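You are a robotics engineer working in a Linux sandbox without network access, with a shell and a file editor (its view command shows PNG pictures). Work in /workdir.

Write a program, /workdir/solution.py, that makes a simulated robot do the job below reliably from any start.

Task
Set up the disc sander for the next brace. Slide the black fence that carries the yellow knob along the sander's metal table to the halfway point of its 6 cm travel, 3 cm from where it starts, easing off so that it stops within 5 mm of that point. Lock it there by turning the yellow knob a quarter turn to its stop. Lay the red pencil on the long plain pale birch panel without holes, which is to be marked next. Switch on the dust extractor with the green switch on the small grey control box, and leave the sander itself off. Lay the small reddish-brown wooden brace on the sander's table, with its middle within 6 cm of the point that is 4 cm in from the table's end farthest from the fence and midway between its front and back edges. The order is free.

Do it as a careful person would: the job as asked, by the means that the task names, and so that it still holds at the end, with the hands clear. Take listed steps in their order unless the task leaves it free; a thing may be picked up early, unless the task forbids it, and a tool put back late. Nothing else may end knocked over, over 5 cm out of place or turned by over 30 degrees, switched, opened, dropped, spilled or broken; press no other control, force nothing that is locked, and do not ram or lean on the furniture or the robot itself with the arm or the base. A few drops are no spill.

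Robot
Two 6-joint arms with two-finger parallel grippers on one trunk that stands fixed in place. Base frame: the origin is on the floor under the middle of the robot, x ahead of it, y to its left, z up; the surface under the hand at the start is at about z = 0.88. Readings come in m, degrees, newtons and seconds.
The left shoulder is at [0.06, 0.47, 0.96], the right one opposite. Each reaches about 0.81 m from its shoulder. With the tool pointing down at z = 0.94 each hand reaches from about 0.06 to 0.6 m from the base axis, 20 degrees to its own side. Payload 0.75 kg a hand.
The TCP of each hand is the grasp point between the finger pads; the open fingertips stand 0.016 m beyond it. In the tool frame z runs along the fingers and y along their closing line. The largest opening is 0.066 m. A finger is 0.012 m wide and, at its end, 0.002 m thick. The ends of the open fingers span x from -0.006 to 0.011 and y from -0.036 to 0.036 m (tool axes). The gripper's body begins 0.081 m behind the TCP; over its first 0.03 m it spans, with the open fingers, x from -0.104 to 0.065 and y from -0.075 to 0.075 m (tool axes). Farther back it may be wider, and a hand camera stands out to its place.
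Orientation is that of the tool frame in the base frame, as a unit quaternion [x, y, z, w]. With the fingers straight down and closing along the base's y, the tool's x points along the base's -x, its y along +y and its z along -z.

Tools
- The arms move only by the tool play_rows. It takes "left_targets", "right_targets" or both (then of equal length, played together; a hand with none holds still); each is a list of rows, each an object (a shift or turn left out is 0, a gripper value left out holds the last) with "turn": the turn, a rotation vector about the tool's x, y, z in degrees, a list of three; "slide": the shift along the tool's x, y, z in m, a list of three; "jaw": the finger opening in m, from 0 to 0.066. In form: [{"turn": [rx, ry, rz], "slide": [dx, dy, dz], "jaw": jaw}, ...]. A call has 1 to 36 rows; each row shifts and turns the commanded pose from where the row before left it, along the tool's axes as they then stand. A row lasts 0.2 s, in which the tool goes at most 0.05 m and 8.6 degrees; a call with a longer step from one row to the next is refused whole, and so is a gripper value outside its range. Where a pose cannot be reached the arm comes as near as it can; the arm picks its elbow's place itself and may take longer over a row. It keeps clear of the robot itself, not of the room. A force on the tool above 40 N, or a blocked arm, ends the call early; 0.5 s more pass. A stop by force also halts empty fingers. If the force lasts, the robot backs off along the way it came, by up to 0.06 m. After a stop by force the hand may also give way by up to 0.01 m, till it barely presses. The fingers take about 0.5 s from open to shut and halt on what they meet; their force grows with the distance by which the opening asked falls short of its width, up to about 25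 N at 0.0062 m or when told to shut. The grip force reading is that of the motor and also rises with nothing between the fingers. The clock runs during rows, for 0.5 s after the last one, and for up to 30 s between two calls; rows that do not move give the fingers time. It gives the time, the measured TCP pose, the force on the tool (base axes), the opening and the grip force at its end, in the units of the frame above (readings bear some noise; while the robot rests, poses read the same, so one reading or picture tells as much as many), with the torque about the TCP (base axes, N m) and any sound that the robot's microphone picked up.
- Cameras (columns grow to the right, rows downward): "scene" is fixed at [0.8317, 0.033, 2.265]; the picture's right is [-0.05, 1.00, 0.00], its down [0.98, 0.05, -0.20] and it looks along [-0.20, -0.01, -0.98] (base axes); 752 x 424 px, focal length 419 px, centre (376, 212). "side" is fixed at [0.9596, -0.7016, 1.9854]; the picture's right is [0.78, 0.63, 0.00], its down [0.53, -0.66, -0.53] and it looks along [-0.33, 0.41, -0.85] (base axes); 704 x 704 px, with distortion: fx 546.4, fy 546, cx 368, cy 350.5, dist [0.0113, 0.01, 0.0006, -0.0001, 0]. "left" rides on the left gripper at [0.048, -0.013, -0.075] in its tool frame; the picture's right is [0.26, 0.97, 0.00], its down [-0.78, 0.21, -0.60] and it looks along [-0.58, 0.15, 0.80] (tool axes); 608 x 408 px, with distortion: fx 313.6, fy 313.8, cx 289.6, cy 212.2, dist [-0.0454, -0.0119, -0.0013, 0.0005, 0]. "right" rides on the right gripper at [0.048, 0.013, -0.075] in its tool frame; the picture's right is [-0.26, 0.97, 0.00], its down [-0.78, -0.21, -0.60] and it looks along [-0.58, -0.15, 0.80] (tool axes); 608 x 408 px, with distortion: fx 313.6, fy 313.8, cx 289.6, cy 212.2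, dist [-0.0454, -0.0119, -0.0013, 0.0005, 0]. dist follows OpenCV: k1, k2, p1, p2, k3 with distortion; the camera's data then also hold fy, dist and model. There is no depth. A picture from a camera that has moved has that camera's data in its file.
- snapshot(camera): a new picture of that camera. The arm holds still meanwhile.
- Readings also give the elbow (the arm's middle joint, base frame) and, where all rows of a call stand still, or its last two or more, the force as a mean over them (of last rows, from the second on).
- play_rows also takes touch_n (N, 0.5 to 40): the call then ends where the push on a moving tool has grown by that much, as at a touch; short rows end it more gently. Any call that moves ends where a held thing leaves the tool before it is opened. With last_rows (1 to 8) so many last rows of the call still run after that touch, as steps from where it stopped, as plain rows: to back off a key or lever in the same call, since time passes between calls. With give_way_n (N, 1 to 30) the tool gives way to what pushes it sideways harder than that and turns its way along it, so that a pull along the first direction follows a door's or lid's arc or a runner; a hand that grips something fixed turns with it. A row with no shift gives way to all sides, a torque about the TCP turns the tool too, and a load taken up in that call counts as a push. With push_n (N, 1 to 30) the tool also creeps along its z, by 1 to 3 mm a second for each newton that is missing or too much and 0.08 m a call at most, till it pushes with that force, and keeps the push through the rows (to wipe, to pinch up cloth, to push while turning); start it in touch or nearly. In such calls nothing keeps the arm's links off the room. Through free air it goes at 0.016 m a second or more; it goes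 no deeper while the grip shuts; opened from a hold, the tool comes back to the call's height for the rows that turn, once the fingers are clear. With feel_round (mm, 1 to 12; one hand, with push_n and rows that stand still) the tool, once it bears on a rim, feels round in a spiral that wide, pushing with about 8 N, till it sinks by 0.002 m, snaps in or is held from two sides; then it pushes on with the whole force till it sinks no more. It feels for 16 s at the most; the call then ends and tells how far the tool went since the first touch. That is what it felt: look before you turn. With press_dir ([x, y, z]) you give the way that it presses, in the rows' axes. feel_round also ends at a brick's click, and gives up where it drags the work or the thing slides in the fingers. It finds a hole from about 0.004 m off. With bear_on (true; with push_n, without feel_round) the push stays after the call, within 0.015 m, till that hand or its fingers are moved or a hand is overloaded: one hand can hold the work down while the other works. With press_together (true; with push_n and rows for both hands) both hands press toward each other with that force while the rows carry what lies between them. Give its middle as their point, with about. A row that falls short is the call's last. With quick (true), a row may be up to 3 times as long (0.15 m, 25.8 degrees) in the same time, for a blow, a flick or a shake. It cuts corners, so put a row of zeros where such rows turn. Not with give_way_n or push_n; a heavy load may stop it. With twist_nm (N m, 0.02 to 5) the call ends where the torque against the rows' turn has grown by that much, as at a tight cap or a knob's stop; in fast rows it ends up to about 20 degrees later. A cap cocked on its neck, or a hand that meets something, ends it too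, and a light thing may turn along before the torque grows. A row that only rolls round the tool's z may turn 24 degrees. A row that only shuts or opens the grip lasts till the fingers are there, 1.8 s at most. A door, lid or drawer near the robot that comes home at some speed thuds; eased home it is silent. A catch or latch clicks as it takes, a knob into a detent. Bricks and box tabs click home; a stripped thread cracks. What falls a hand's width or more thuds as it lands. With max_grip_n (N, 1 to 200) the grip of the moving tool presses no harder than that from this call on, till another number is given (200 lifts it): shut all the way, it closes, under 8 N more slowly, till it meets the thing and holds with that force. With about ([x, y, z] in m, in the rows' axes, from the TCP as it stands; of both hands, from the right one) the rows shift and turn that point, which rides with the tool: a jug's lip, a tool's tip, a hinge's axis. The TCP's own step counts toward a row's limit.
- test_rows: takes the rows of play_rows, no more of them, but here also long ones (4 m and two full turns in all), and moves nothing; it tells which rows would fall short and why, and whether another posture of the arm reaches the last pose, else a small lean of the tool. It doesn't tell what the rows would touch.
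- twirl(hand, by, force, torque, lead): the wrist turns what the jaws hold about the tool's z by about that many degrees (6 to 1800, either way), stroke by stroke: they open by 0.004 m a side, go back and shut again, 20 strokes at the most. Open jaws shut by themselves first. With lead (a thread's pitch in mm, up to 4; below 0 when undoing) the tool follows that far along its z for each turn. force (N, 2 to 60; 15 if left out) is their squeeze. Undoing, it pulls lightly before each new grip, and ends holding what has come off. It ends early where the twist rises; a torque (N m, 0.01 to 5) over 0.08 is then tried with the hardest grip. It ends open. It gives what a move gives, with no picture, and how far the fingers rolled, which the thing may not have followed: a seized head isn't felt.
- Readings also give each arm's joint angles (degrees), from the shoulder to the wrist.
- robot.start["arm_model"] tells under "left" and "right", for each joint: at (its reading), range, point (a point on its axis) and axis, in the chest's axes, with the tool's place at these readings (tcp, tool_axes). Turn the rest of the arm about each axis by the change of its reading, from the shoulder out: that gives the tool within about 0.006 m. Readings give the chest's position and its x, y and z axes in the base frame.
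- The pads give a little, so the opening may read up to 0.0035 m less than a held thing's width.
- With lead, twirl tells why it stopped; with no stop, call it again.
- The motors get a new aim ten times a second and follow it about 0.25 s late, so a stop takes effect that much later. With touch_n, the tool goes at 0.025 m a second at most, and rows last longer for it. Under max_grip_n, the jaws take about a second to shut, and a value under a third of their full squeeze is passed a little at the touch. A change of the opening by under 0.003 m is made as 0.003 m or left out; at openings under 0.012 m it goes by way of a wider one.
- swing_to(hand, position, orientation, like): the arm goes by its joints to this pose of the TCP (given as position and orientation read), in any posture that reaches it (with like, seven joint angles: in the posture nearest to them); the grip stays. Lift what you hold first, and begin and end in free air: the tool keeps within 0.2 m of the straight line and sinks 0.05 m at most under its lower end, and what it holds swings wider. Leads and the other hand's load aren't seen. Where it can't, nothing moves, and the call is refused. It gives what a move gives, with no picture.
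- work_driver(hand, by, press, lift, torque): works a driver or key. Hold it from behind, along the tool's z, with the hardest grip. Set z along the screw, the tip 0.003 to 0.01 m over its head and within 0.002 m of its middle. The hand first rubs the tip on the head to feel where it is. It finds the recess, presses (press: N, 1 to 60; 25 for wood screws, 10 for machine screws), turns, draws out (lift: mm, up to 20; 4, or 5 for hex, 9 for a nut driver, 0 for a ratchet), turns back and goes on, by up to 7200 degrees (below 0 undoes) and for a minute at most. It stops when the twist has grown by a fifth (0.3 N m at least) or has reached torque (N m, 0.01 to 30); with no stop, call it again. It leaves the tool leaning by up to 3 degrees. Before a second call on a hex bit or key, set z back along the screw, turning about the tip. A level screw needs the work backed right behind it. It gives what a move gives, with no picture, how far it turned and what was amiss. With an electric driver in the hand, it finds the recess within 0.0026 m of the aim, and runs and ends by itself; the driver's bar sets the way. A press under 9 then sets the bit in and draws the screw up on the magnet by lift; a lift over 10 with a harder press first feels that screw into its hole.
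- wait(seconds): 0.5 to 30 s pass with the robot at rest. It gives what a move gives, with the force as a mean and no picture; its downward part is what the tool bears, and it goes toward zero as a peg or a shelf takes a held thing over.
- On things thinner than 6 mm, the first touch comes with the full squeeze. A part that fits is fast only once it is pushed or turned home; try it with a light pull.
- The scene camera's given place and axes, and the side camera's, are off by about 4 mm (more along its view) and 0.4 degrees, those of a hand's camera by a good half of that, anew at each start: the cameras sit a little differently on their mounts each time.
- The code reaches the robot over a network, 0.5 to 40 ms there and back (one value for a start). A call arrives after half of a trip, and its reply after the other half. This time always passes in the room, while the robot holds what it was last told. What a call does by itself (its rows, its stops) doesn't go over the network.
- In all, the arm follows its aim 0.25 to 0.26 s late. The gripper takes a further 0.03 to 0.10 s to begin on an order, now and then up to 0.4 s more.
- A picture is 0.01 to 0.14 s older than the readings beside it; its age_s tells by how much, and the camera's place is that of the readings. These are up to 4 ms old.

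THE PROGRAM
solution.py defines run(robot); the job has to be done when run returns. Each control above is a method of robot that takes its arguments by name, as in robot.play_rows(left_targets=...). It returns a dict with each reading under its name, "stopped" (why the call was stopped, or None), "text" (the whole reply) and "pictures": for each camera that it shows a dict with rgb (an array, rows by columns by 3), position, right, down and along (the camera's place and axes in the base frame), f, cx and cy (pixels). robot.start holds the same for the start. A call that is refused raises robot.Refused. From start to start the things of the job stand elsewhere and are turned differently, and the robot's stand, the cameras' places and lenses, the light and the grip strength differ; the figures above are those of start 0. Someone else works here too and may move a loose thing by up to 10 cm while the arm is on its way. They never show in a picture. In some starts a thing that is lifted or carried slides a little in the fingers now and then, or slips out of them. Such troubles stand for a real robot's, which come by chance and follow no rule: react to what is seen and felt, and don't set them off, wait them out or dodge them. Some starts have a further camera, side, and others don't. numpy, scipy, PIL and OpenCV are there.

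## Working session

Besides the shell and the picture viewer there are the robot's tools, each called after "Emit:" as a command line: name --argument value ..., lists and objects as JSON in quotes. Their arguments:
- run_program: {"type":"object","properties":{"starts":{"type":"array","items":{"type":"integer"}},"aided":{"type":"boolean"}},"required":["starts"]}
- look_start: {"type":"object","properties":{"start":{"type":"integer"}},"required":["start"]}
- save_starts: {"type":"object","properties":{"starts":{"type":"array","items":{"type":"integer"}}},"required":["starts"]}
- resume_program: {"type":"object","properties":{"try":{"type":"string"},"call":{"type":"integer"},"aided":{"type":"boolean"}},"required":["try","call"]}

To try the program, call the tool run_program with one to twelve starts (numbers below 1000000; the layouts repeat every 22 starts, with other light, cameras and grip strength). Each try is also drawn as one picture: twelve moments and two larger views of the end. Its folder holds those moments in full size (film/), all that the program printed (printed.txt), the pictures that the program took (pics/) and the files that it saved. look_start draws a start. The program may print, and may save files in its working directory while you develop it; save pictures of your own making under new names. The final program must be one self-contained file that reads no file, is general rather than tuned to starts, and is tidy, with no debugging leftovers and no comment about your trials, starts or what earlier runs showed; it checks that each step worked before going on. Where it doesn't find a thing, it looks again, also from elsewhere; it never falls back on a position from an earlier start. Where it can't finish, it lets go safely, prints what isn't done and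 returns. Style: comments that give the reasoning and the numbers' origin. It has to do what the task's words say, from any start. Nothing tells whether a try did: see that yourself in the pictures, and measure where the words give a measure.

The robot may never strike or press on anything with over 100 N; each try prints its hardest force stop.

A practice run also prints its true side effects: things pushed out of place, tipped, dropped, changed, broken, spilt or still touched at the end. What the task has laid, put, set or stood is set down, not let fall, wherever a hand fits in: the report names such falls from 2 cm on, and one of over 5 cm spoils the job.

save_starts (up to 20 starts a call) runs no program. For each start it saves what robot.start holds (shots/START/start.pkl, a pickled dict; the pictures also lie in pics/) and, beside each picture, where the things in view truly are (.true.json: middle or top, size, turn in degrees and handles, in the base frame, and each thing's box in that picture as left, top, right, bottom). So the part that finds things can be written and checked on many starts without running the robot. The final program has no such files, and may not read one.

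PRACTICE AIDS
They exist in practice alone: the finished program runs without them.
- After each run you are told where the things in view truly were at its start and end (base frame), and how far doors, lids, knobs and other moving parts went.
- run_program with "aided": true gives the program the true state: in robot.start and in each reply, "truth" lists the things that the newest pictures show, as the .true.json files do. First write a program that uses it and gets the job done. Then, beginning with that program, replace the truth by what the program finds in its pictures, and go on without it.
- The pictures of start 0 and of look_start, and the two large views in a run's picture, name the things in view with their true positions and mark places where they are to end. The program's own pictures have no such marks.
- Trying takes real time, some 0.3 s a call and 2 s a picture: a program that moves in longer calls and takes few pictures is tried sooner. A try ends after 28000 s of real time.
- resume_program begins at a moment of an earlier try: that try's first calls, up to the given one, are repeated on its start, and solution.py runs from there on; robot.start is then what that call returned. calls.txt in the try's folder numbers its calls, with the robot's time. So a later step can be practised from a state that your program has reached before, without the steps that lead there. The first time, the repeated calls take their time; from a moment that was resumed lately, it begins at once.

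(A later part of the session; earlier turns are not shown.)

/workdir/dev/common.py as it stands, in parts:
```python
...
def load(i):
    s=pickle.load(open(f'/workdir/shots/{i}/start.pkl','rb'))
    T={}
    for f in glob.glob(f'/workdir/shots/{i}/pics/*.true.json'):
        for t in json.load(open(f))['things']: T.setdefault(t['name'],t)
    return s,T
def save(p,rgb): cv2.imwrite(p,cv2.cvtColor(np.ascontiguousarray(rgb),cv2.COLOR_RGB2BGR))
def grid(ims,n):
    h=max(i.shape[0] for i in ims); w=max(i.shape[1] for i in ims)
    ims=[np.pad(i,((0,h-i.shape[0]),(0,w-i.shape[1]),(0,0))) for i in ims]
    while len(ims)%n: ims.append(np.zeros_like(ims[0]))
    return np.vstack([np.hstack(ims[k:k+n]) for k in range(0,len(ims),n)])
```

View /workdir/pics/a.png

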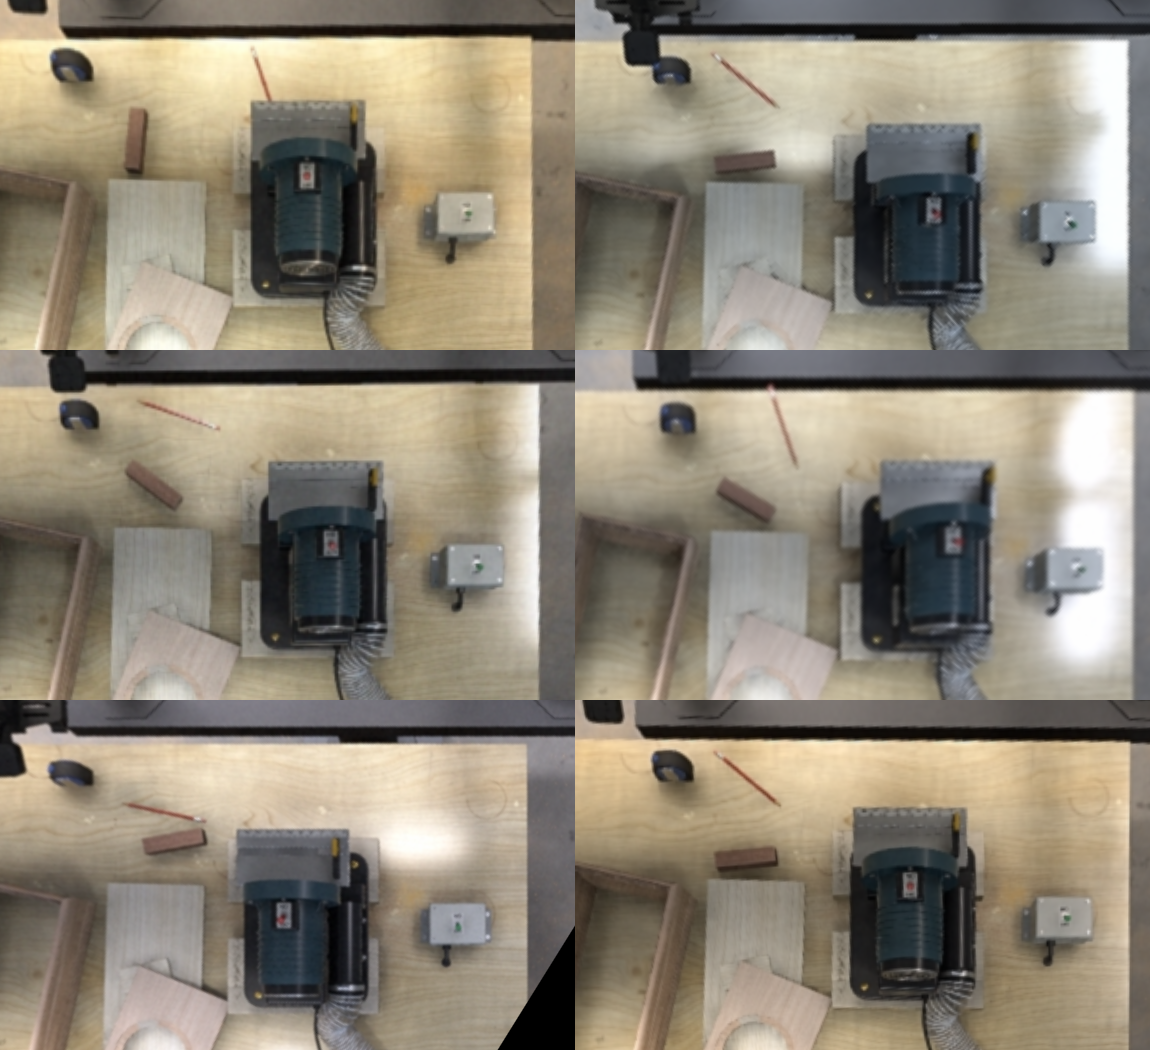

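```bash
cd /workdir; ls; ls dev; cat dev/common.py; cat dev/lib1.py; cat dev/vis.py
```

```text
dev
pics
runs
shots
solution.py
start0
anchor.py
common.py
dims.py
dims2.py
dims3.py
errfit.py
fing.py
lib0.py
lib1.py
map.pkl
ortho.py
sfm.py
sfm_005_start0.pkl
stats.py
summ.py
vis.py
import pickle,json,glob,numpy as np,cv2
def load(i):
    s=pickle.load(open(f'/workdir/shots/{i}/start.pkl','rb'))
    T={}
    for f in glob.glob(f'/workdir/shots/{i}/pics/*.true.json'):
        for t in json.load(open(f))['things']: T.setdefault(t['name'],t)
    return s,T
def save(p,rgb): cv2.imwrite(p,cv2.cvtColor(np.ascontiguousarray(rgb),cv2.COLOR_RGB2BGR))
def grid(ims,n):
    h=max(i.shape[0] for i in ims); w=max(i.shape[1] for i in ims)
    ims=[np.pad(i,((0,h-i.shape[0]),(0,w-i.shape[1]),(0,0))) for i in ims]
    while len(ims)%n: ims.append(np.zeros_like(ims[0]))
    return np.vstack([np.hstack(ims[k:k+n]) for k in range(0,len(ims),n)])
import numpy as np, cv2, pickle
from scipy.spatial.transform import Rotation as Rot
np.set_printoptions(suppress=True,linewidth=200)
def unit(v):
    v=np.asarray(v,float); return v/np.linalg.norm(v)
def tool_frame(heading,tilt,roll=0.0):
    return (Rot.from_euler('z',heading,degrees=True)*Rot.from_euler('y',180-tilt,degrees=True)*Rot.from_euler('z',roll,degrees=True)).as_matrix()
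JN=[0,1,3,4,5,6]
class Chain:
    def __init__(s,start,side):
        m=start['arm_model'][side]; c=np.array([0,0,0.96])
        s.at=np.array(m['at'])[JN]; s.axis=np.array([unit(m['axis'][j]) for j in JN]); s.point=np.array(m['point'])[JN]+c
        s.tcp=np.array(m['tcp'])+c; s.R0=Rot.from_matrix(np.array(m['tool_axes']).T).as_matrix(); s.range=np.array(m['range'])[JN]
    def fk(s,q,jac=False):
        R=np.eye(3);t=np.zeros(3);A=[];P=[]
        for a,p,d in zip(s.axis,s.point,np.radians(np.array(q)-s.at)):
            A.append(R@a);P.append(R@p+t)
            Rj=cv2.Rodrigues(a*d)[0]
            t=t+R@(p-Rj@p);R=R@Rj
        p=R@s.tcp+t;R=R@s.R0
        if not jac: return p,R
        A=np.array(A);P=np.array(P)
        return p,R,np.vstack([np.cross(A,p-P).T,A.T])
    def ik(s,p,R,q):
        q=np.array(q,float)
        for _ in range(60):
            p1,R1,J=s.fk(q,True)
            e=np.r_[p-p1,cv2.Rodrigues(R@R1.T)[0].ravel()]
            if np.abs(e).max()<1e-6: break
            d=np.linalg.solve(J.T@J+1e-6*np.eye(6),J.T@e); d*=min(1,0.3/np.abs(d).max())
            q+=np.degrees(d)
        return q
class Arm:
    def __init__(s,robot,name,log):
        s.r=robot; s.n=name; s.last=robot.start; s.log=log
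        s.ch=Chain(robot.start,name)
        s.p=s.pos(); s.R=s.rot(); s.qc=s.q()
    def pos(s): return np.array(s.last[s.n+'_position'])
    def q(s): return np.array(s.last[s.n+'_joint angles'])[JN]
    def rot(s): return Rot.from_quat(s.last[s.n+'_orientation']).as_matrix()
    def goq(s,q,**kw): return s.go(*s.ch.fk(q),**kw)
    def go(s,p,R=None,jaw=None,step=0.04,astep=7.0,hold=0,quiet=False,**kw):
        R=s.R if R is None else R; p=np.asarray(p,float)
        rv=Rot.from_matrix(s.R.T@R).as_rotvec()
        n=max(1,int(np.ceil(max(np.linalg.norm(p-s.p)/step,np.degrees(np.linalg.norm(rv))/astep))))
        rows=[];Rk=s.R.copy();d=(p-s.p)/n
        for k in range(n):
            row={'slide':list(Rk.T@d),'turn':list(np.degrees(rv/n))}
            if jaw is not None: row['jaw']=jaw
            rows.append(row);Rk=Rk@Rot.from_rotvec(rv/n).as_matrix()
        rows+=[{'slide':[0,0,0]}]*hold
        for k in range(0,len(rows),36):
            s.last=s.r.play_rows(**{s.n+'_targets':rows[k:k+36]},**kw)
            if s.last['stopped']: break
        s.p=p;s.R=R
        if s.last['stopped']: s.p=s.pos();s.R=s.rot()
        s.qc=s.ch.ik(s.p,s.R,s.q())
        s.log.append(dict(kind='move',side=s.n,p=s.p,R=s.R,qc=s.qc,read={k:v for k,v in s.last.items() if k!='pictures'}))
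        if not quiet: s.show()
        return s.last
    def snap(s,tag=''):
        o=s.r.snapshot(camera=s.n)
        s.log.append(dict(kind='pic',tag=tag,side=s.n,pic=o['pictures'][s.n],truth=o.get('truth'),read={k:v for k,v in s.last.items() if k!='pictures'},qc=s.qc))
        return o
    def show(s):
        L=s.last
        print(s.n[0],L['clock'],'err',((s.pos()-s.p)*1000).round(1),'F',L[s.n+'_force'],'gap',L[s.n+'_finger_gap'],'q',s.q(),'lag',(s.q()-s.qc).round(1),L['stopped'] or '')
import numpy as np, cv2
from scipy.spatial.transform import Rotation
from scipy.ndimage import gaussian_filter1d, maximum_filter1d

def unit(v):
    v = np.asarray(v, float)
    return v / np.maximum(np.linalg.norm(v, axis=-1, keepdims=True), 1e-12)

def pose(at=(0, 0, 0), turn=(0, 0, 0)):
    T = np.eye(4)
    T[:3, :3] = cv2.Rodrigues(np.radians(np.asarray(turn, float)))[0]
    T[:3, 3] = at
    return T

def flat(x, y, z, yaw):
    return pose((x, y, z), (0, 0, yaw))

def apply(T, points):
    return np.asarray(points, float) @ T[:3, :3].T + T[:3, 3]

def turn_of(T):
    return Rotation.from_matrix(T[:3, :3]).as_rotvec(degrees=True)

inv = np.linalg.inv

class View:
    def __init__(self, picture):
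        self.rgb = cv2.GaussianBlur(np.asarray(picture['rgb'], np.float32), (0, 0), 0.6)
        self.focal = np.array([picture['f'], picture.get('fy', picture['f'])])
        self.centre = np.array([picture['cx'], picture['cy']])
        self.dist = np.array(picture.get('dist', np.zeros(5)), float)
        axes = np.array([picture['right'], picture['down'], picture['along']]).T
        self.pose = pose(picture['position'], Rotation.from_matrix(axes).as_rotvec(degrees=True))
        self.clear = np.ones(self.rgb.shape[:2], np.float32)

    def pixels(self, p):
        k1, k2, p1, p2, k3 = self.dist
        z = np.maximum(p[..., 2], 0.005)
        x, y = p[..., 0] / z, p[..., 1] / z
        r = np.minimum(x * x + y * y, 2.0)
        g = 1 + r * (k1 + r * (k2 + r * k3))
        u = x * g + 2 * p1 * x * y + p2 * (r + 2 * x * x)
        v = y * g + 2 * p2 * x * y + p1 * (r + 2 * y * y)
        return np.stack([u, v], -1) * self.focal + self.centre

def sample(image, uv):
    uv = np.clip(uv, -9, 9999).astype(np.float32)
    return cv2.remap(image, uv[..., 0], uv[..., 1], cv2.INTER_LINEAR)

ANY = np.zeros(3)
YELLOW = np.array([0.5, 0.5, -1.0])
RED = np.array([2.0, -2.0, 0.0])
GREEN = np.array([-1.0, 1.5, -0.5])
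DARK = np.full(3, -0.33)

def line(a, b, spacing, outward=(0, 0, 0), colour=ANY):
    a, b = np.asarray(a, float), np.asarray(b, float)
    n = max(1, round(np.linalg.norm(b - a) / spacing))
    t = (np.arange(n)[:, None] + 0.5) / n
    return np.hstack([a + t * (b - a), np.tile(np.r_[unit(b - a), outward, colour], (n, 1))])

def box_edges(eye, centre, half, spacing, colour=ANY, radius=0.0):
    centre, half, E = np.asarray(centre, float), np.asarray(half, float) - radius, np.eye(3)
    rows = []
    for k in range(3):
        i, j = (k + 1) % 3, (k + 2) % 3
        for si in (-1, 1):
            for sj in (-1, 1):
                corner = si * E[i] + sj * E[j]
                mid = centre + corner * half
                seen = int(si * (eye - mid)[i] > 0) + int(sj * (eye - mid)[j] > 0)
                if half[k] > 1e-4 and (seen == 1 or (seen == 2 and not colour.any())):
                    out = unit(np.cross(E[k], eye - mid))
                    out *= np.sign(out @ corner)
                    mid = mid + radius * out
                    rows.append(line(mid - half[k] * E[k], mid + half[k] * E[k], spacing, out, colour))
    return np.vstack(rows)

def hidden(eye, points, centre, half):
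    ray = points - eye
    ray = np.where(np.abs(ray) < 1e-9, 1e-9, ray)
    a, b = (np.subtract(centre, half) - eye) / ray, (np.add(centre, half) - eye) / ray
    enter, leave = np.minimum(a, b).max(1), np.maximum(a, b).min(1)
    return (enter < leave) & (enter < 0.99) & (enter > 0)

def edge_profiles(view, uv, normal, colour, reach):
    along = normal[:, ::-1] * (1, -1)
    t = np.arange(-reach - 1, reach + 1.01, 0.5)
    grid = uv[:, None] + t[None, :, None] * normal[:, None]
    rgb = np.mean([sample(view.rgb, grid + s * along[:, None]) for s in (-2, -1, 0, 1, 2)], 0)
    clear = sample(view.clear, grid) > 0.99
    step = (rgb[:, :-4] - rgb[:, 4:]) / (gaussian_filter1d(rgb.mean(2), 6, axis=1)[:, 2:-2, None] + 25)
    signed = np.maximum(np.einsum('ntc,nc->nt', step, colour), 0)
    strength = np.where(colour.any(1)[:, None], signed, np.sqrt((step ** 2).mean(2)))
    return t[2:-2], strength * (clear[:, :-4] & clear[:, 4:])

def edge_peaks(t, strength):
    peak = (strength == maximum_filter1d(strength, 7, axis=1)) & (strength > 0.04)
    peak[:, [0, -1]] = False
    left, right = np.roll(strength, 1, 1), np.roll(strength, -1, 1)
    shift = 0.25 * (left - right) / np.minimum(left + right - 2 * strength, -1e-6)
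    return t + np.clip(shift, -0.25, 0.25), peak * strength / (strength + 0.12)
```

```bash
cd /workdir; cat dev/dims3.py; cat dev/dims2.py; cat solution.py
```

```text
from vis import *
from common import *
np.set_printoptions(suppress=True,linewidth=200)
O=[]
for i in range(40):
  s=load(i)[0]
  for side in('right','left'):
    p=s['pictures'][side];v=View(p)
    Tt=pose(s[side+'_position'],Rotation.from_quat(s[side+'_orientation']).as_rotvec(degrees=True));O.append((v,inv(v.pose)@Tt,p))
def model(x):
    o=[]
    for sg in(-1,1):
        A,B,C,D=np.array([[x[0],sg*x[1],-14],[x[2],sg*x[3],16],[x[4],sg*33,16],[x[5],sg*33,-14]])*1e-3
        for a,b,n,out in((A,B,16,(1,0,0)),(B,C,8,(0,-sg,1)),(C,D,16,(-1,-sg,0))):
            f=.1;o.append(line(a+(b-a)*f,b-(b-a)*f,np.linalg.norm(b-a)*.8/n,out,DARK))
    return np.vstack(o)
x=np.array([18.5,42,8.7,34,-1,-2.]);ts=np.zeros((len(O),3))
g=np.stack(np.meshgrid(*[np.arange(-8,8.1,.5)]*3),-1).reshape(-1,3)*1e-3
for it in range(6):
    H=np.eye(6)*1e-2;b=np.zeros(6);qs=[];draw=[]
    for k,(v,M,p) in enumerate(O):
        def geo(x,t):
            E=model(x);return E,v.pixels(apply(M,E[:,:3]+t))
        for rep in range(3):
            E,uv=geo(x,ts[k]);P=E[:,:3]+ts[k]
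            tn=unit(v.pixels(apply(M,P+1e-4*E[:,3:6]))-uv);n=tn[:,::-1]*(1,-1)
            n*=np.where(((v.pixels(apply(M,P+1e-4*E[:,6:9]))-uv)*n).sum(1)<0,-1,1)[:,None]
            J=np.stack([((geo(x,ts[k]+1e-6*e)[1]-uv)*n).sum(1)/1e-6 for e in np.eye(3)],1)
            t,s=edge_profiles(v,uv,n,E[:,9:],40)
            if it<2 and rep==0:
                sb=gaussian_filter1d(s,4,axis=1);idx=np.clip(((g@J.T-t[0])*2).round().astype(int),0,len(t)-1)
                ts[k]+=g[sb[np.arange(len(E)),idx].sum(1).argmax()];continue
            tp,q=edge_peaks(t,s);w=q**4*np.exp(-tp**2/2/2**2);W=w.sum(1);off=(w*tp).sum(1)/(W+1e-9);wt=W/(W+.02)
            A=J.T@(J*wt[:,None])+np.eye(3)/.003**2
            ts[k]+=np.linalg.solve(A,J.T@(wt*off)-ts[k]/.003**2)
        Jx=np.stack([((geo(x+1e-3*e,ts[k])[1]-geo(x,ts[k])[1])*n).sum(1)/1e-3 for e in np.eye(6)],1)
        B=Jx.T@(J*wt[:,None]);H+=Jx.T@(Jx*wt[:,None])-B@np.linalg.solve(A,B.T);b+=Jx.T@(wt*off)-B@np.linalg.solve(A,J.T@(wt*off)-ts[k]/.003**2)
        qs.append((wt.mean(),np.sqrt((wt*off**2).mean())))
        im=cv2.resize(p['rgb'],None,fx=2,fy=2,interpolation=cv2.INTER_CUBIC)
        for pp,a in zip(uv,wt): cv2.circle(im,tuple(map(int,np.round(pp*2+.5))),1,(0,255,255) if a>.5 else (255,0,255),-1)
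        draw.append(im[200:500,220:940])
    x+=np.linalg.solve(H,b);print(x.round(2),(ts.mean(0)*1e3).round(2),(ts.std(0)*1e3).round(2),np.mean(qs,0),np.min(qs,0))
print((ts[:2]*1e3).round(1),np.abs(ts).max(0))
save('/workdir/pics/a.png',grid(draw[:4],2))
from vis import *
import pickle,common
np.set_printoptions(suppress=True,linewidth=200)
S=pickle.load(open('map.pkl','rb'));V=S['V']
from sfm import fmask
names='bx by bz bhx bhy bhz lx ly lz ang l0 l1 lr'.split()
d0=np.array([601,271,910,36,52,28,601,271,940,220,10,31,3.2])*1e-3
def model(d,eye):
    g=dict(zip(names,d));out=[]
    out.append(box_edges(eye,[g['bx'],g['by'],g['bz']],[g['bhx'],g['bhy'],g['bhz']],.004,ANY,0))
    T=pose([g['lx'],g['ly'],g['lz']],[0,g['ang']*100,0])
    E=box_edges(apply(inv(T),eye),[0,0,(g['l0']+g['l1'])/2],[g['lr']+2e-4,g['lr']+2e-4,(g['l1']-g['l0'])/2],.002,GREEN,g['lr'])
    E[:,:3]=apply(T,E[:,:3]);E[:,3:6]=E[:,3:6]@T[:3,:3].T;E[:,6:9]=E[:,6:9]@T[:3,:3].T
    return out+[E]
ids=[7,18,19,22,23,80,81,82,83,84,85,86]
views={}
for i in ids:
    v=View(V[i]['pic']);v.clear=(fmask(V[i]['side'])>0).astype(np.float32);T=np.eye(4);T[:3,:3]=S['Rs'][i].T;T[:3,3]=S['Cs'][i];v.pose=T;views[i]=v
d=d0.copy()
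for it,sig in enumerate((8,6,4,3,2,1.5,1,1,.8)):
    H=np.eye(len(d))/0.003**2;H[9,9]*=.01;b=H@(d0-d);draw=[]
    for i,v in views.items():
        eye=v.pose[:3,3];Ti=inv(v.pose);parts=model(d,eye);E=np.vstack(parts)
        uv=v.pixels(apply(Ti,E[:,:3]));tn=unit(v.pixels(apply(Ti,E[:,:3]+1e-4*E[:,3:6]))-uv);n=tn[:,::-1]*(1,-1)
        n*=np.where(((v.pixels(apply(Ti,E[:,:3]+1e-4*E[:,6:9]))-uv)*n).sum(1)<0,-1,1)[:,None]
        J=np.zeros((len(E),len(d)))
        for k in range(len(d)):
            e=d.copy();e[k]+=1e-7;E2=np.vstack(model(e,eye))
            if len(E2)==len(E): J[:,k]=((v.pixels(apply(Ti,E2[:,:3]))-uv)*n).sum(1)/1e-7
        t,s=edge_profiles(v,uv,n,E[:,9:],20);tp,q=edge_peaks(t,s)
        w=q**2*np.exp(-tp**2/2/sig**2);W=w.sum(1);off=(w*tp).sum(1)/(W+1e-9);wt=W/(W+.05)
        H+=J.T@(J*wt[:,None]);b+=J.T@(wt*off)
        im=cv2.resize(V[i]['pic']['rgb'],None,fx=2,fy=2,interpolation=cv2.INTER_CUBIC)
        for p,a in zip(uv,wt):
            if np.abs(p).max()<2000: cv2.circle(im,tuple(map(int,np.round(p*2+.5))),1,(0,255,255) if a>.5 else (255,0,255),-1)
        draw.append(im[:400,300:950])
    d=d+np.linalg.solve(H,b)
print({k:round(float(x*1000),1) for k,x in zip(names,d)})
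common.save('/workdir/pics/a.png',common.grid([draw[ids.index(i)] for i in (81,82,83,84)],2))
G=S['X'][S['good']];F=G[(G[:,1]<-.46)&(G[:,1]>-.75)&(G[:,0]>.5)&(G[:,0]<1.0)&(G[:,2]>.89)];print(F[np.argsort(F[:,2])][-12:].round(3))
import numpy as np, cv2, pickle
from scipy.spatial.transform import Rotation as Rot
np.set_printoptions(suppress=True,linewidth=200)
def unit(v):
    v=np.asarray(v,float); return v/np.linalg.norm(v)
def tool_frame(heading,tilt,roll=0.0):
    return (Rot.from_euler('z',heading,degrees=True)*Rot.from_euler('y',180-tilt,degrees=True)*Rot.from_euler('z',roll,degrees=True)).as_matrix()
JN=[0,1,3,4,5,6]
class Chain:
    def __init__(s,start,side):
        m=start['arm_model'][side]; c=np.array([0,0,0.96])
        s.at=np.array(m['at'])[JN]; s.axis=np.array([unit(m['axis'][j]) for j in JN]); s.point=np.array(m['point'])[JN]+c
        s.tcp=np.array(m['tcp'])+c; s.R0=Rot.from_matrix(np.array(m['tool_axes']).T).as_matrix(); s.range=np.array(m['range'])[JN]
    def fk(s,q,jac=False):
        R=np.eye(3);t=np.zeros(3);A=[];P=[]
        for a,p,d in zip(s.axis,s.point,np.radians(np.array(q)-s.at)):
            A.append(R@a);P.append(R@p+t)
            Rj=cv2.Rodrigues(a*d)[0]
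            t=t+R@(p-Rj@p);R=R@Rj
        p=R@s.tcp+t;R=R@s.R0
        if not jac: return p,R
        A=np.array(A);P=np.array(P)
        return p,R,np.vstack([np.cross(A,p-P).T,A.T])
    def ik(s,p,R,q):
        q=np.array(q,float)
        for _ in range(60):
            p1,R1,J=s.fk(q,True)
            e=np.r_[p-p1,cv2.Rodrigues(R@R1.T)[0].ravel()]
            if np.abs(e).max()<1e-6: break
            d=np.linalg.solve(J.T@J+1e-6*np.eye(6),J.T@e); d*=min(1,0.3/np.abs(d).max())
            q+=np.degrees(d)
        return q
class Arm:
    def __init__(s,robot,name,log):
        s.r=robot; s.n=name; s.last=robot.start; s.log=log
        s.ch=Chain(robot.start,name)
        s.p=s.pos(); s.R=s.rot(); s.qc=s.q()
    def pos(s): return np.array(s.last[s.n+'_position'])
    def q(s): return np.array(s.last[s.n+'_joint angles'])[JN]
    def rot(s): return Rot.from_quat(s.last[s.n+'_orientation']).as_matrix()
    def goq(s,q,**kw): return s.go(*s.ch.fk(q),**kw)
    def go(s,p,R=None,jaw=None,step=0.04,astep=7.0,hold=0,quiet=False,**kw):
        R=s.R if R is None else R; p=np.asarray(p,float)
        rv=Rot.from_matrix(s.R.T@R).as_rotvec()
        n=max(1,int(np.ceil(max(np.linalg.norm(p-s.p)/step,np.degrees(np.linalg.norm(rv))/astep))))
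        rows=[];Rk=s.R.copy();d=(p-s.p)/n
        for k in range(n):
            row={'slide':list(Rk.T@d),'turn':list(np.degrees(rv/n))}
            if jaw is not None: row['jaw']=jaw
            rows.append(row);Rk=Rk@Rot.from_rotvec(rv/n).as_matrix()
        rows+=[{'slide':[0,0,0]}]*hold
        for k in range(0,len(rows),36):
            s.last=s.r.play_rows(**{s.n+'_targets':rows[k:k+36]},**kw)
            if s.last['stopped']: break
        s.p=p;s.R=R
        if s.last['stopped']: s.p=s.pos();s.R=s.rot()
        s.qc=s.ch.ik(s.p,s.R,s.q())
        s.log.append(dict(kind='move',side=s.n,p=s.p,R=s.R,qc=s.qc,read={k:v for k,v in s.last.items() if k!='pictures'}))
        if not quiet: s.show()
        return s.last
    def snap(s,tag=''):
        o=s.r.snapshot(camera=s.n)
        s.log.append(dict(kind='pic',tag=tag,side=s.n,pic=o['pictures'][s.n],truth=o.get('truth'),read={k:v for k,v in s.last.items() if k!='pictures'},qc=s.qc))
        return o
    def show(s):
        L=s.last
        print(s.n[0],L['clock'],'err',((s.pos()-s.p)*1000).round(1),'F',L[s.n+'_force'],'gap',L[s.n+'_finger_gap'],'q',s.q(),'lag',(s.q()-s.qc).round(1),L['stopped'] or '')
def run(robot):
    log=[dict(kind='start',start=dict(robot.start))]
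    L=Arm(robot,'left',log);R=Arm(robot,'right',log)
    T={t['name']:t for t in robot.start['truth']}
    k=np.array(T['fence lock']['handles'][0])
    rng=np.random.default_rng(1)
    L.go([0.36,0.3,1.22],tool_frame(-30,30));L.snap()
    for h,t,r,d in [(-45,45,0,.16),(-45,45,-50,.12),(-45,45,-50,.07),(-45,45,-25,.07),(-45,45,0,.07),(-45,45,25,.07),(-45,45,50,.07),(-45,45,50,.12),(-70,55,0,.10),(-70,55,30,.07),(-20,55,0,.10),(-20,55,-30,.07),(-45,45,-100,.10),(-45,45,-150,.10),(-45,45,-150,.06),(-45,45,0,.10),(-45,45,100,.10),(-45,45,150,.10),(-45,45,150,.06),(-45,45,0,.07)]:
        F=tool_frame(h,t,r); L.go(k-d*F[:,2]+[0,0,.01],F,hold=1);L.snap()
    q0=L.qc.copy()
    for j in range(6):
        print('joint',j)
        for d in (-1,-2,-3,-2,-1,0,1,0.5,0):
            q=q0.copy();q[j]+=d*(1 if j<3 else 2);L.goq(q);L.snap(f'j{j}')
    L.go([0.40,0.3,1.2],tool_frame(-30,30));L.snap()
    sw=k+[0.126,0.221,-0.137]
    for h,t,r,d in [(-20,35,0,.14),(-20,35,0,.07),(-20,35,60,.07),(-20,35,-60,.07),(-20,35,-90,.1),(-50,45,0,.07),(0,50,0,.08)]:
        F=tool_frame(h,t,r); L.go(sw-d*F[:,2]+[0,0,.01],F,hold=1);L.snap()
    L.go([0.3,0.45,1.16],tool_frame(0,0));L.snap()
    y=k[1]-0.049
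    for p,h,t,r in [((.33,-.33,1.2),20,10,0),((.33,-.22,1.2),35,15,0),((.38,-.15,1.2),45,35,0),((.38,-.15,1.2),45,35,50),((.38,-.15,1.2),45,35,-50),((.42,-.1,1.17),45,45,0),((.42,-.1,1.17),45,45,130),((.42,-.1,1.17),45,45,0),((.42,-.1,1.17),45,45,-130),((.42,-.13,1.15),60,35,0),((.3,-.25,1.1),45,0,0),((.33,-.25,1.0),45,0,0),((.33,-.3,1.0),0,0,0),((.4,-.35,1.05),0,0,0),((.5,-.35,1.05),0,0,0),((.55,-.35,1.0),0,0,0),((.5,-.35,1.05),60,0,0),((.5,-.35,1.05),-60,0,0),((.3,-.45,1.1),0,0,0)]:
        R.go(np.array(p)+[0,y,0],tool_frame(h,t,r),hold=1);R.snap()
    pickle.dump(log,open('log.pkl','wb'))
```

View /workdir/start0/pics/000_scene.png

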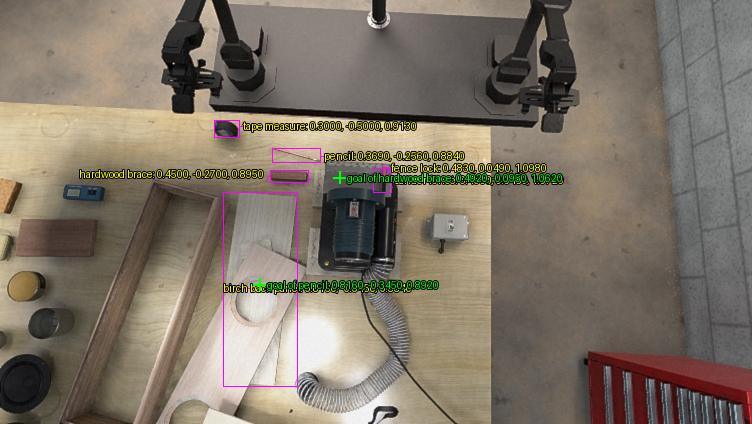

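View /workdir/start0/pics/000_side.png

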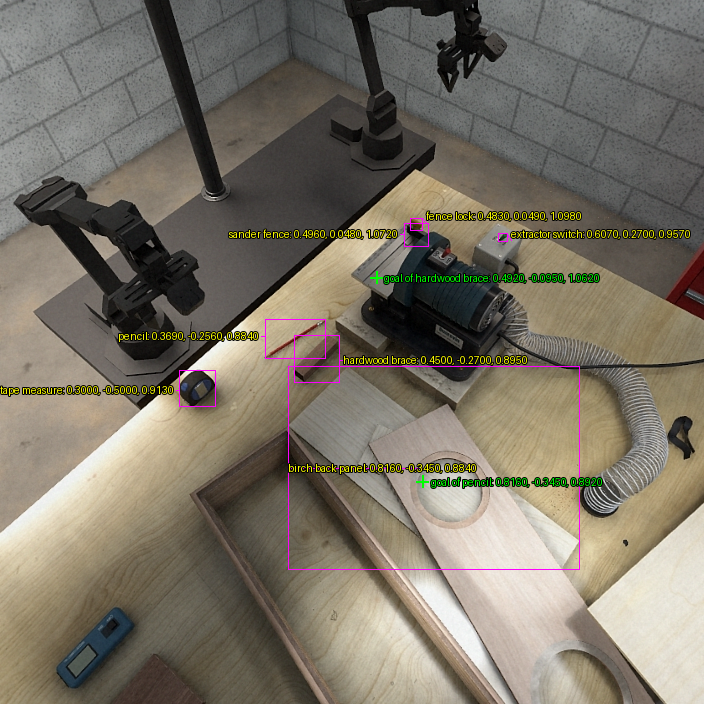

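```bash
cd /workdir/dev; cat > /tmp/a.py <<'E'
import pickle,sys
sys.path.insert(0,'/workdir/dev')
from common import *
S=pickle.load(open('/workdir/dev/map.pkl','rb'));V=S['V']
print(len(V),V[0].keys())
save('/workdir/pics/a.png',grid([V[i]['pic']['rgb'] for i in (0,1,3,5,7,14,80,82,87,89,92,100)],3))
s,T=load(0)
for k,v in T.items(): print(k,v)
print(s.keys()); print(s['arm_model']['left'])
E
python /tmp/a.py; cat ortho.py; cat stats.py; cat errfit.py; grep -n "def fmask" -A12 sfm.py
```

```text
107 dict_keys(['side', 'pic', 'tag', 'read'])
sander fence {'name': 'sander fence', 'centre': [0.496, 0.048, 1.072], 'moves': 'slides', 'axis': [0.0, -1.0, 0.0], 'now': 0.0, 'shut_open': [0.0, 0.06], 'box': [404, 223, 428, 246]}
fence lock {'name': 'fence lock', 'centre': [0.483, 0.049, 1.098], 'handles': [[0.483, 0.049, 1.099]], 'moves': 'turns', 'axis': [0.0, 0.0, -1.0], 'pivot': [0.483, 0.049, 1.084], 'now': 0.0, 'shut_open': [0.0, 90.0], 'box': [410, 218, 422, 230]}
pencil {'name': 'pencil', 'centre': [0.369, -0.256, 0.884], 'size': [0.172, 0.008, 0.008], 'yaw': -103.0, 'tilt': 0, 'foot_top_z': [0.88, 0.888], 'box': [265, 319, 325, 358]}
birch back panel {'name': 'birch back panel', 'centre': [0.816, -0.345, 0.884], 'size': [0.6, 0.196, 0.009], 'yaw': -1.0, 'tilt': 0, 'foot_top_z': [0.88, 0.889], 'box': [288, 366, 579, 569]}
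extractor switch {'name': 'extractor switch', 'centre': [0.607, 0.27, 0.957], 'handles': [[0.609, 0.27, 0.962]], 'moves': 'turns', 'axis': [0.0, -1.0, 0.0], 'pivot': [0.6, 0.27, 0.94], 'now': -22.0, 'shut_open': [-22.0, 22.0], 'box': [498, 233, 507, 241]}
hardwood brace {'name': 'hardwood brace', 'centre': [0.45, -0.27, 0.895], 'size': [0.12, 0.03, 0.03], 'yaw': -90.0, 'tilt': 0, 'foot_top_z': [0.88, 0.91], 'box': [294, 335, 339, 382]}
sander table {'name': 'sander table', 'top': [0.493, -0.065, 1.062], 'size': [0.11, 0.09], 'yaw': -90.0}
tape measure {'name': 'tape measure', 'centre': [0.3, -0.5, 0.913], 'size': [0.072, 0.032, 0.067], 'yaw': -90.0, 'tilt': 1, 'foot_top_z': [0.88, 0.947], 'box': [179, 370, 215, 406]}
dict_keys(['stopped', 'text', 'clock', 'left_position', 'left_orientation', 'left_force', 'left_wrist_torque', 'left_finger_gap', 'left_grip_force', 'left_joint angles', 'left_elbow', 'right_position', 'right_orientation', 'right_force', 'right_wrist_torque', 'right_finger_gap', 'right_grip_force', 'right_joint angles', 'right_elbow', 'chest position', 'chest axes', 'pictures', 'arm_model'])
{'at': [0.09, -19.32, 0.0, 90.82, -0.1, 108.89, 0.09], 'range': [[-175.0, 175.0], [-104.0, 70.0], [0.0, 0.0], [2.0, 178.0], [-175.0, 175.0], [-105.0, 126.0], [-175.0, 175.0]], 'point': [[0.06, 0.47, -0.0481], [0.06, 0.47, 0.0], [0.06, 0.47, 0.0], [0.0169, 0.4701, 0.3028], [0.2066, 0.4698, 0.3663], [0.3014, 0.4696, 0.398], [0.3007, 0.4698, 0.2933]], 'axis': [[0.0, 0.0, -1.0], [0.0016, 1.0, 0.0], [0.0, 0.0, 0.0], [0.0016, 1.0, 0.0], [-0.9483, 0.0015, -0.3174], [0.001, 1.0, 0.0016], [0.0066, -0.0016, 1.0]], 'slides': [False, False, False, False, False, False, False], 'tcp': [0.3002, 0.4699, 0.1983], 'tool_axes': [[-1.0, -0.0014, 0.0058], [-0.0014, 1.0, 0.0016], [-0.0058, 0.0016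, -1.0]]}
from sfm import *
S=pickle.load(open('map.pkl','rb'));V=S['V']
def ortho(i,o,u,v,ur,vr,res,tick=0.01):
    us=np.arange(ur[0],ur[1],res);vs=np.arange(vr[0],vr[1],res);U,W=np.meshgrid(us,vs)
    P=np.array(o)+U[...,None]*np.array(u)+W[...,None]*np.array(v)
    Y=(P.reshape(-1,3)-S['Cs'][i])@S['Rs'][i].T;p=V[i]['pic']
    uv=cv2.projectPoints(Y,np.zeros(3),np.zeros(3),K(p),D(p))[0].reshape(U.shape+(2,)).astype(np.float32)
    uv[((Y[:,2]<=0.01)|(np.abs(Y[:,:2]).max(1)>1.3*Y[:,2])).reshape(U.shape)]=-10
    im=cv2.remap(p['rgb'],uv[...,0],uv[...,1],cv2.INTER_CUBIC)
    im=(255*(im/255.)**0.7).astype(np.uint8)
    for a in np.arange(np.ceil(ur[0]/tick-1e-6),ur[1]/tick)*tick:
        x=int(round((a-ur[0])/res));cv2.putText(im,str(int(round(a*1000))),(x-8,10),0,0.33,(0,255,0))
        for b in np.arange(np.ceil(vr[0]/tick-1e-6),vr[1]/tick)*tick:
            y=int(round((b-vr[0])/res));cv2.drawMarker(im,(x,y),(0,255,255),0,4)
    for b in np.arange(np.ceil(vr[0]/tick-1e-6),vr[1]/tick)*tick:
        cv2.putText(im,str(int(round(b*1000))),(0,int(round((b-vr[0])/res))+3),0,0.33,(0,255,0))
    return im
if __name__=='__main__':
    ims=[ortho(i,[0,0,1.062],[0,1,0],[1,0,0],(-.15,.09),(.425,.56),1/3000) for i in (19,23,94,96)]
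    ims+=[ortho(i,[.546,0,1.07],[0,1,0],[0,0,-1],(-.15,.09),(-.11,.025),1/3000) for i in (9,93)]
    save('/workdir/pics/a.png',grid(ims,2))
from vis import *
from common import *
np.set_printoptions(suppress=True,linewidth=200,precision=2)
def top(v,img,z,xs,ys):
    X,Y=np.meshgrid(xs,ys,indexing='ij');return sample(img,v.pixels(apply(inv(v.pose),np.stack([X,Y,0*X+z],-1))))
R={};ims=[]
for i in range(40):
    s,T=load(i);v=View(s['pictures']['scene']);L=np.log(v.rgb+10)
    F=np.dstack([L[...,0]-L[...,1],L[...,1]-L[...,2],L[...,1]])
    dy=T['fence lock']['centre'][1]-.049
    b=top(v,F,.88,np.arange(.22,.75,.005),np.arange(-.7,.5,.005)).reshape(-1,3);b=b[b[:,2]>np.median(b[:,2])];b=np.median(b,0)
    def at(n,p,r=0,fn=None):
        uv=v.pixels(apply(inv(v.pose),p));u,w=np.round(uv).astype(int)
        if not(5<u<745 and 5<w<418): return
        W=F[w-r:w+r+1,u-r:u+r+1].reshape(-1,3)
        R.setdefault(n,[]).append((np.median(W,0) if fn is None else W[(W@fn).argmax()])-b)
    R.setdefault('bench abs',[]).append(b)
    at('pencil',T['pencil']['centre'],4,[1,0,0]);at('brace',T['hardwood brace']['centre'],1)
    at('knob',[.483,.049+dy,1.1],5,[0,1,0]);at('lever',[.607,.27+dy,.96],5,[-1,0,0]);at('box',[.6,.30+dy,.94],1)
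    at('panel',[.57,-.345+dy,.889],3);at('holed',[.95,-.42+dy,.91],2);at('table',[.5,-.05+dy,1.062],3);at('motor',[.68,-.03+dy,1.12],3);at('housing',[.56,-.03+dy,1.155],1)
    at('bench near panel',[.5,-.41+dy,.88],1);at('bench l of panel',[.58,-.215+dy,.88],1);at('bench near box',[.6,.36+dy,.88],2);at('frame',[.55,-.52+dy,.99],1)
    if i in(3,8,11,12,24,30): 
        xs,ys=np.arange(.15,.85,.002),np.arange(-.7,.45,.002)
        ims.append(top(v,v.rgb,.89,xs,ys).astype(np.uint8))
for n,a in R.items(): a=np.array(a);print(f'{n:18s}',len(a),'min',a.min(0),'med',np.median(a,0),'max',a.max(0))
save('/workdir/pics/a.png',grid(ims,2))
from sfm import *
from scipy.optimize import least_squares
S=pickle.load(open('map.pkl','rb'));V=S['V']
for side in('left','right'):
    ch=Chain(V[0]['read'],side)
    ids=[i for i,v in enumerate(V) if v['side']==side and i not in(2,87) and not v['tag'].startswith('j')]
    dat=[]
    for i in ids:
        r=V[i]['read'];p=np.array(r[side+'_position']);R0,C0=RC(V[i]['pic'])
        q=np.array(r[side+'_joint angles'])[JN];R=Rot.from_quat(r[side+'_orientation']).as_matrix()
        p1,R1=ch.fk(q)
        q=ch.ik(p,R,q)
        dR=S['Rs'][i].T@R0
        dat.append((q,S['Cs'][i]+dR@(p-C0),dR@R,p1-p))
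    print(side,'fk vs read',np.abs([d[3] for d in dat]).max(0))
    def model(x,q):
        p,R,J=ch.fk(q,True)
        g=-J[2]
        p,R=ch.fk(q+x[:6]+np.r_[0,x[6]*g[1],x[7]*g[2],x[8]*g[3],x[8]*g[4],0])
        p=p+R@x[9:12]*1e-3;R=R@Rot.from_rotvec(np.radians(x[12:15])).as_matrix()
        Q=Rot.from_rotvec(np.radians(x[15:18])).as_matrix();c=np.array([.06,.47 if side=='left' else -.47,.96])
        return Q@(p-c)+c+x[18:21]*1e-3,Q@R
    for name,free in [('offs+cam',list(range(6))+list(range(9,15))),('+base t',list(range(6))+list(range(9,15))+[18,19,20]),('+flex',list(range(15))+[18,19,20]),('all',list(range(21)))]:
        def res(y):
            x=np.zeros(21);x[free]=y;o=[]
            for q,p,R,_ in dat:
                p1,R1=model(x,q);o.append(np.r_[(p1-p)*1e3,np.degrees(Rot.from_matrix(R1@R.T).as_rotvec())*4])
            return np.r_[np.ravel(o),y*0.1]
        y=least_squares(res,np.zeros(len(free))).x;x=np.zeros(21);x[free]=y
        r=res(y)[:-len(free)].reshape(-1,6)
        print(' ',name,'rms',(r.std(0)/[1,1,1,4,4,4]).round(2),'\n     q',x[:6].round(1),'flex',x[6:9].round(1),'tool',x[9:15].round(1),'base',x[15:].round(1))
10:def fmask(side):
11-    m=np.full((408,608),255,np.uint8)
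12-    if side=='left':
13-        P=[[(0,120),(180,110),(180,155),(30,408),(0,408)],[(385,163),(608,285),(608,408),(405,408),(370,195)]]
14-    else:
15-        P=[[(0,280),(190,165),(205,195),(165,408),(0,408)],[(388,112),(608,135),(608,408),(530,408),(388,158)]]
16-    for q in P: cv2.fillPoly(m,[np.array(q)],0)
17-    return m
18-sift=cv2.SIFT_create(2500,contrastThreshold=0.015)
19-def feats(p,side):
20-    g=cv2.cvtColor(p['rgb'],cv2.COLOR_RGB2GRAY)
21-    k,d=sift.detectAndCompute(g,fmask(side) if side in('left','right') else None)
22-    d=np.sqrt(d/d.sum(1,keepdims=True))
```

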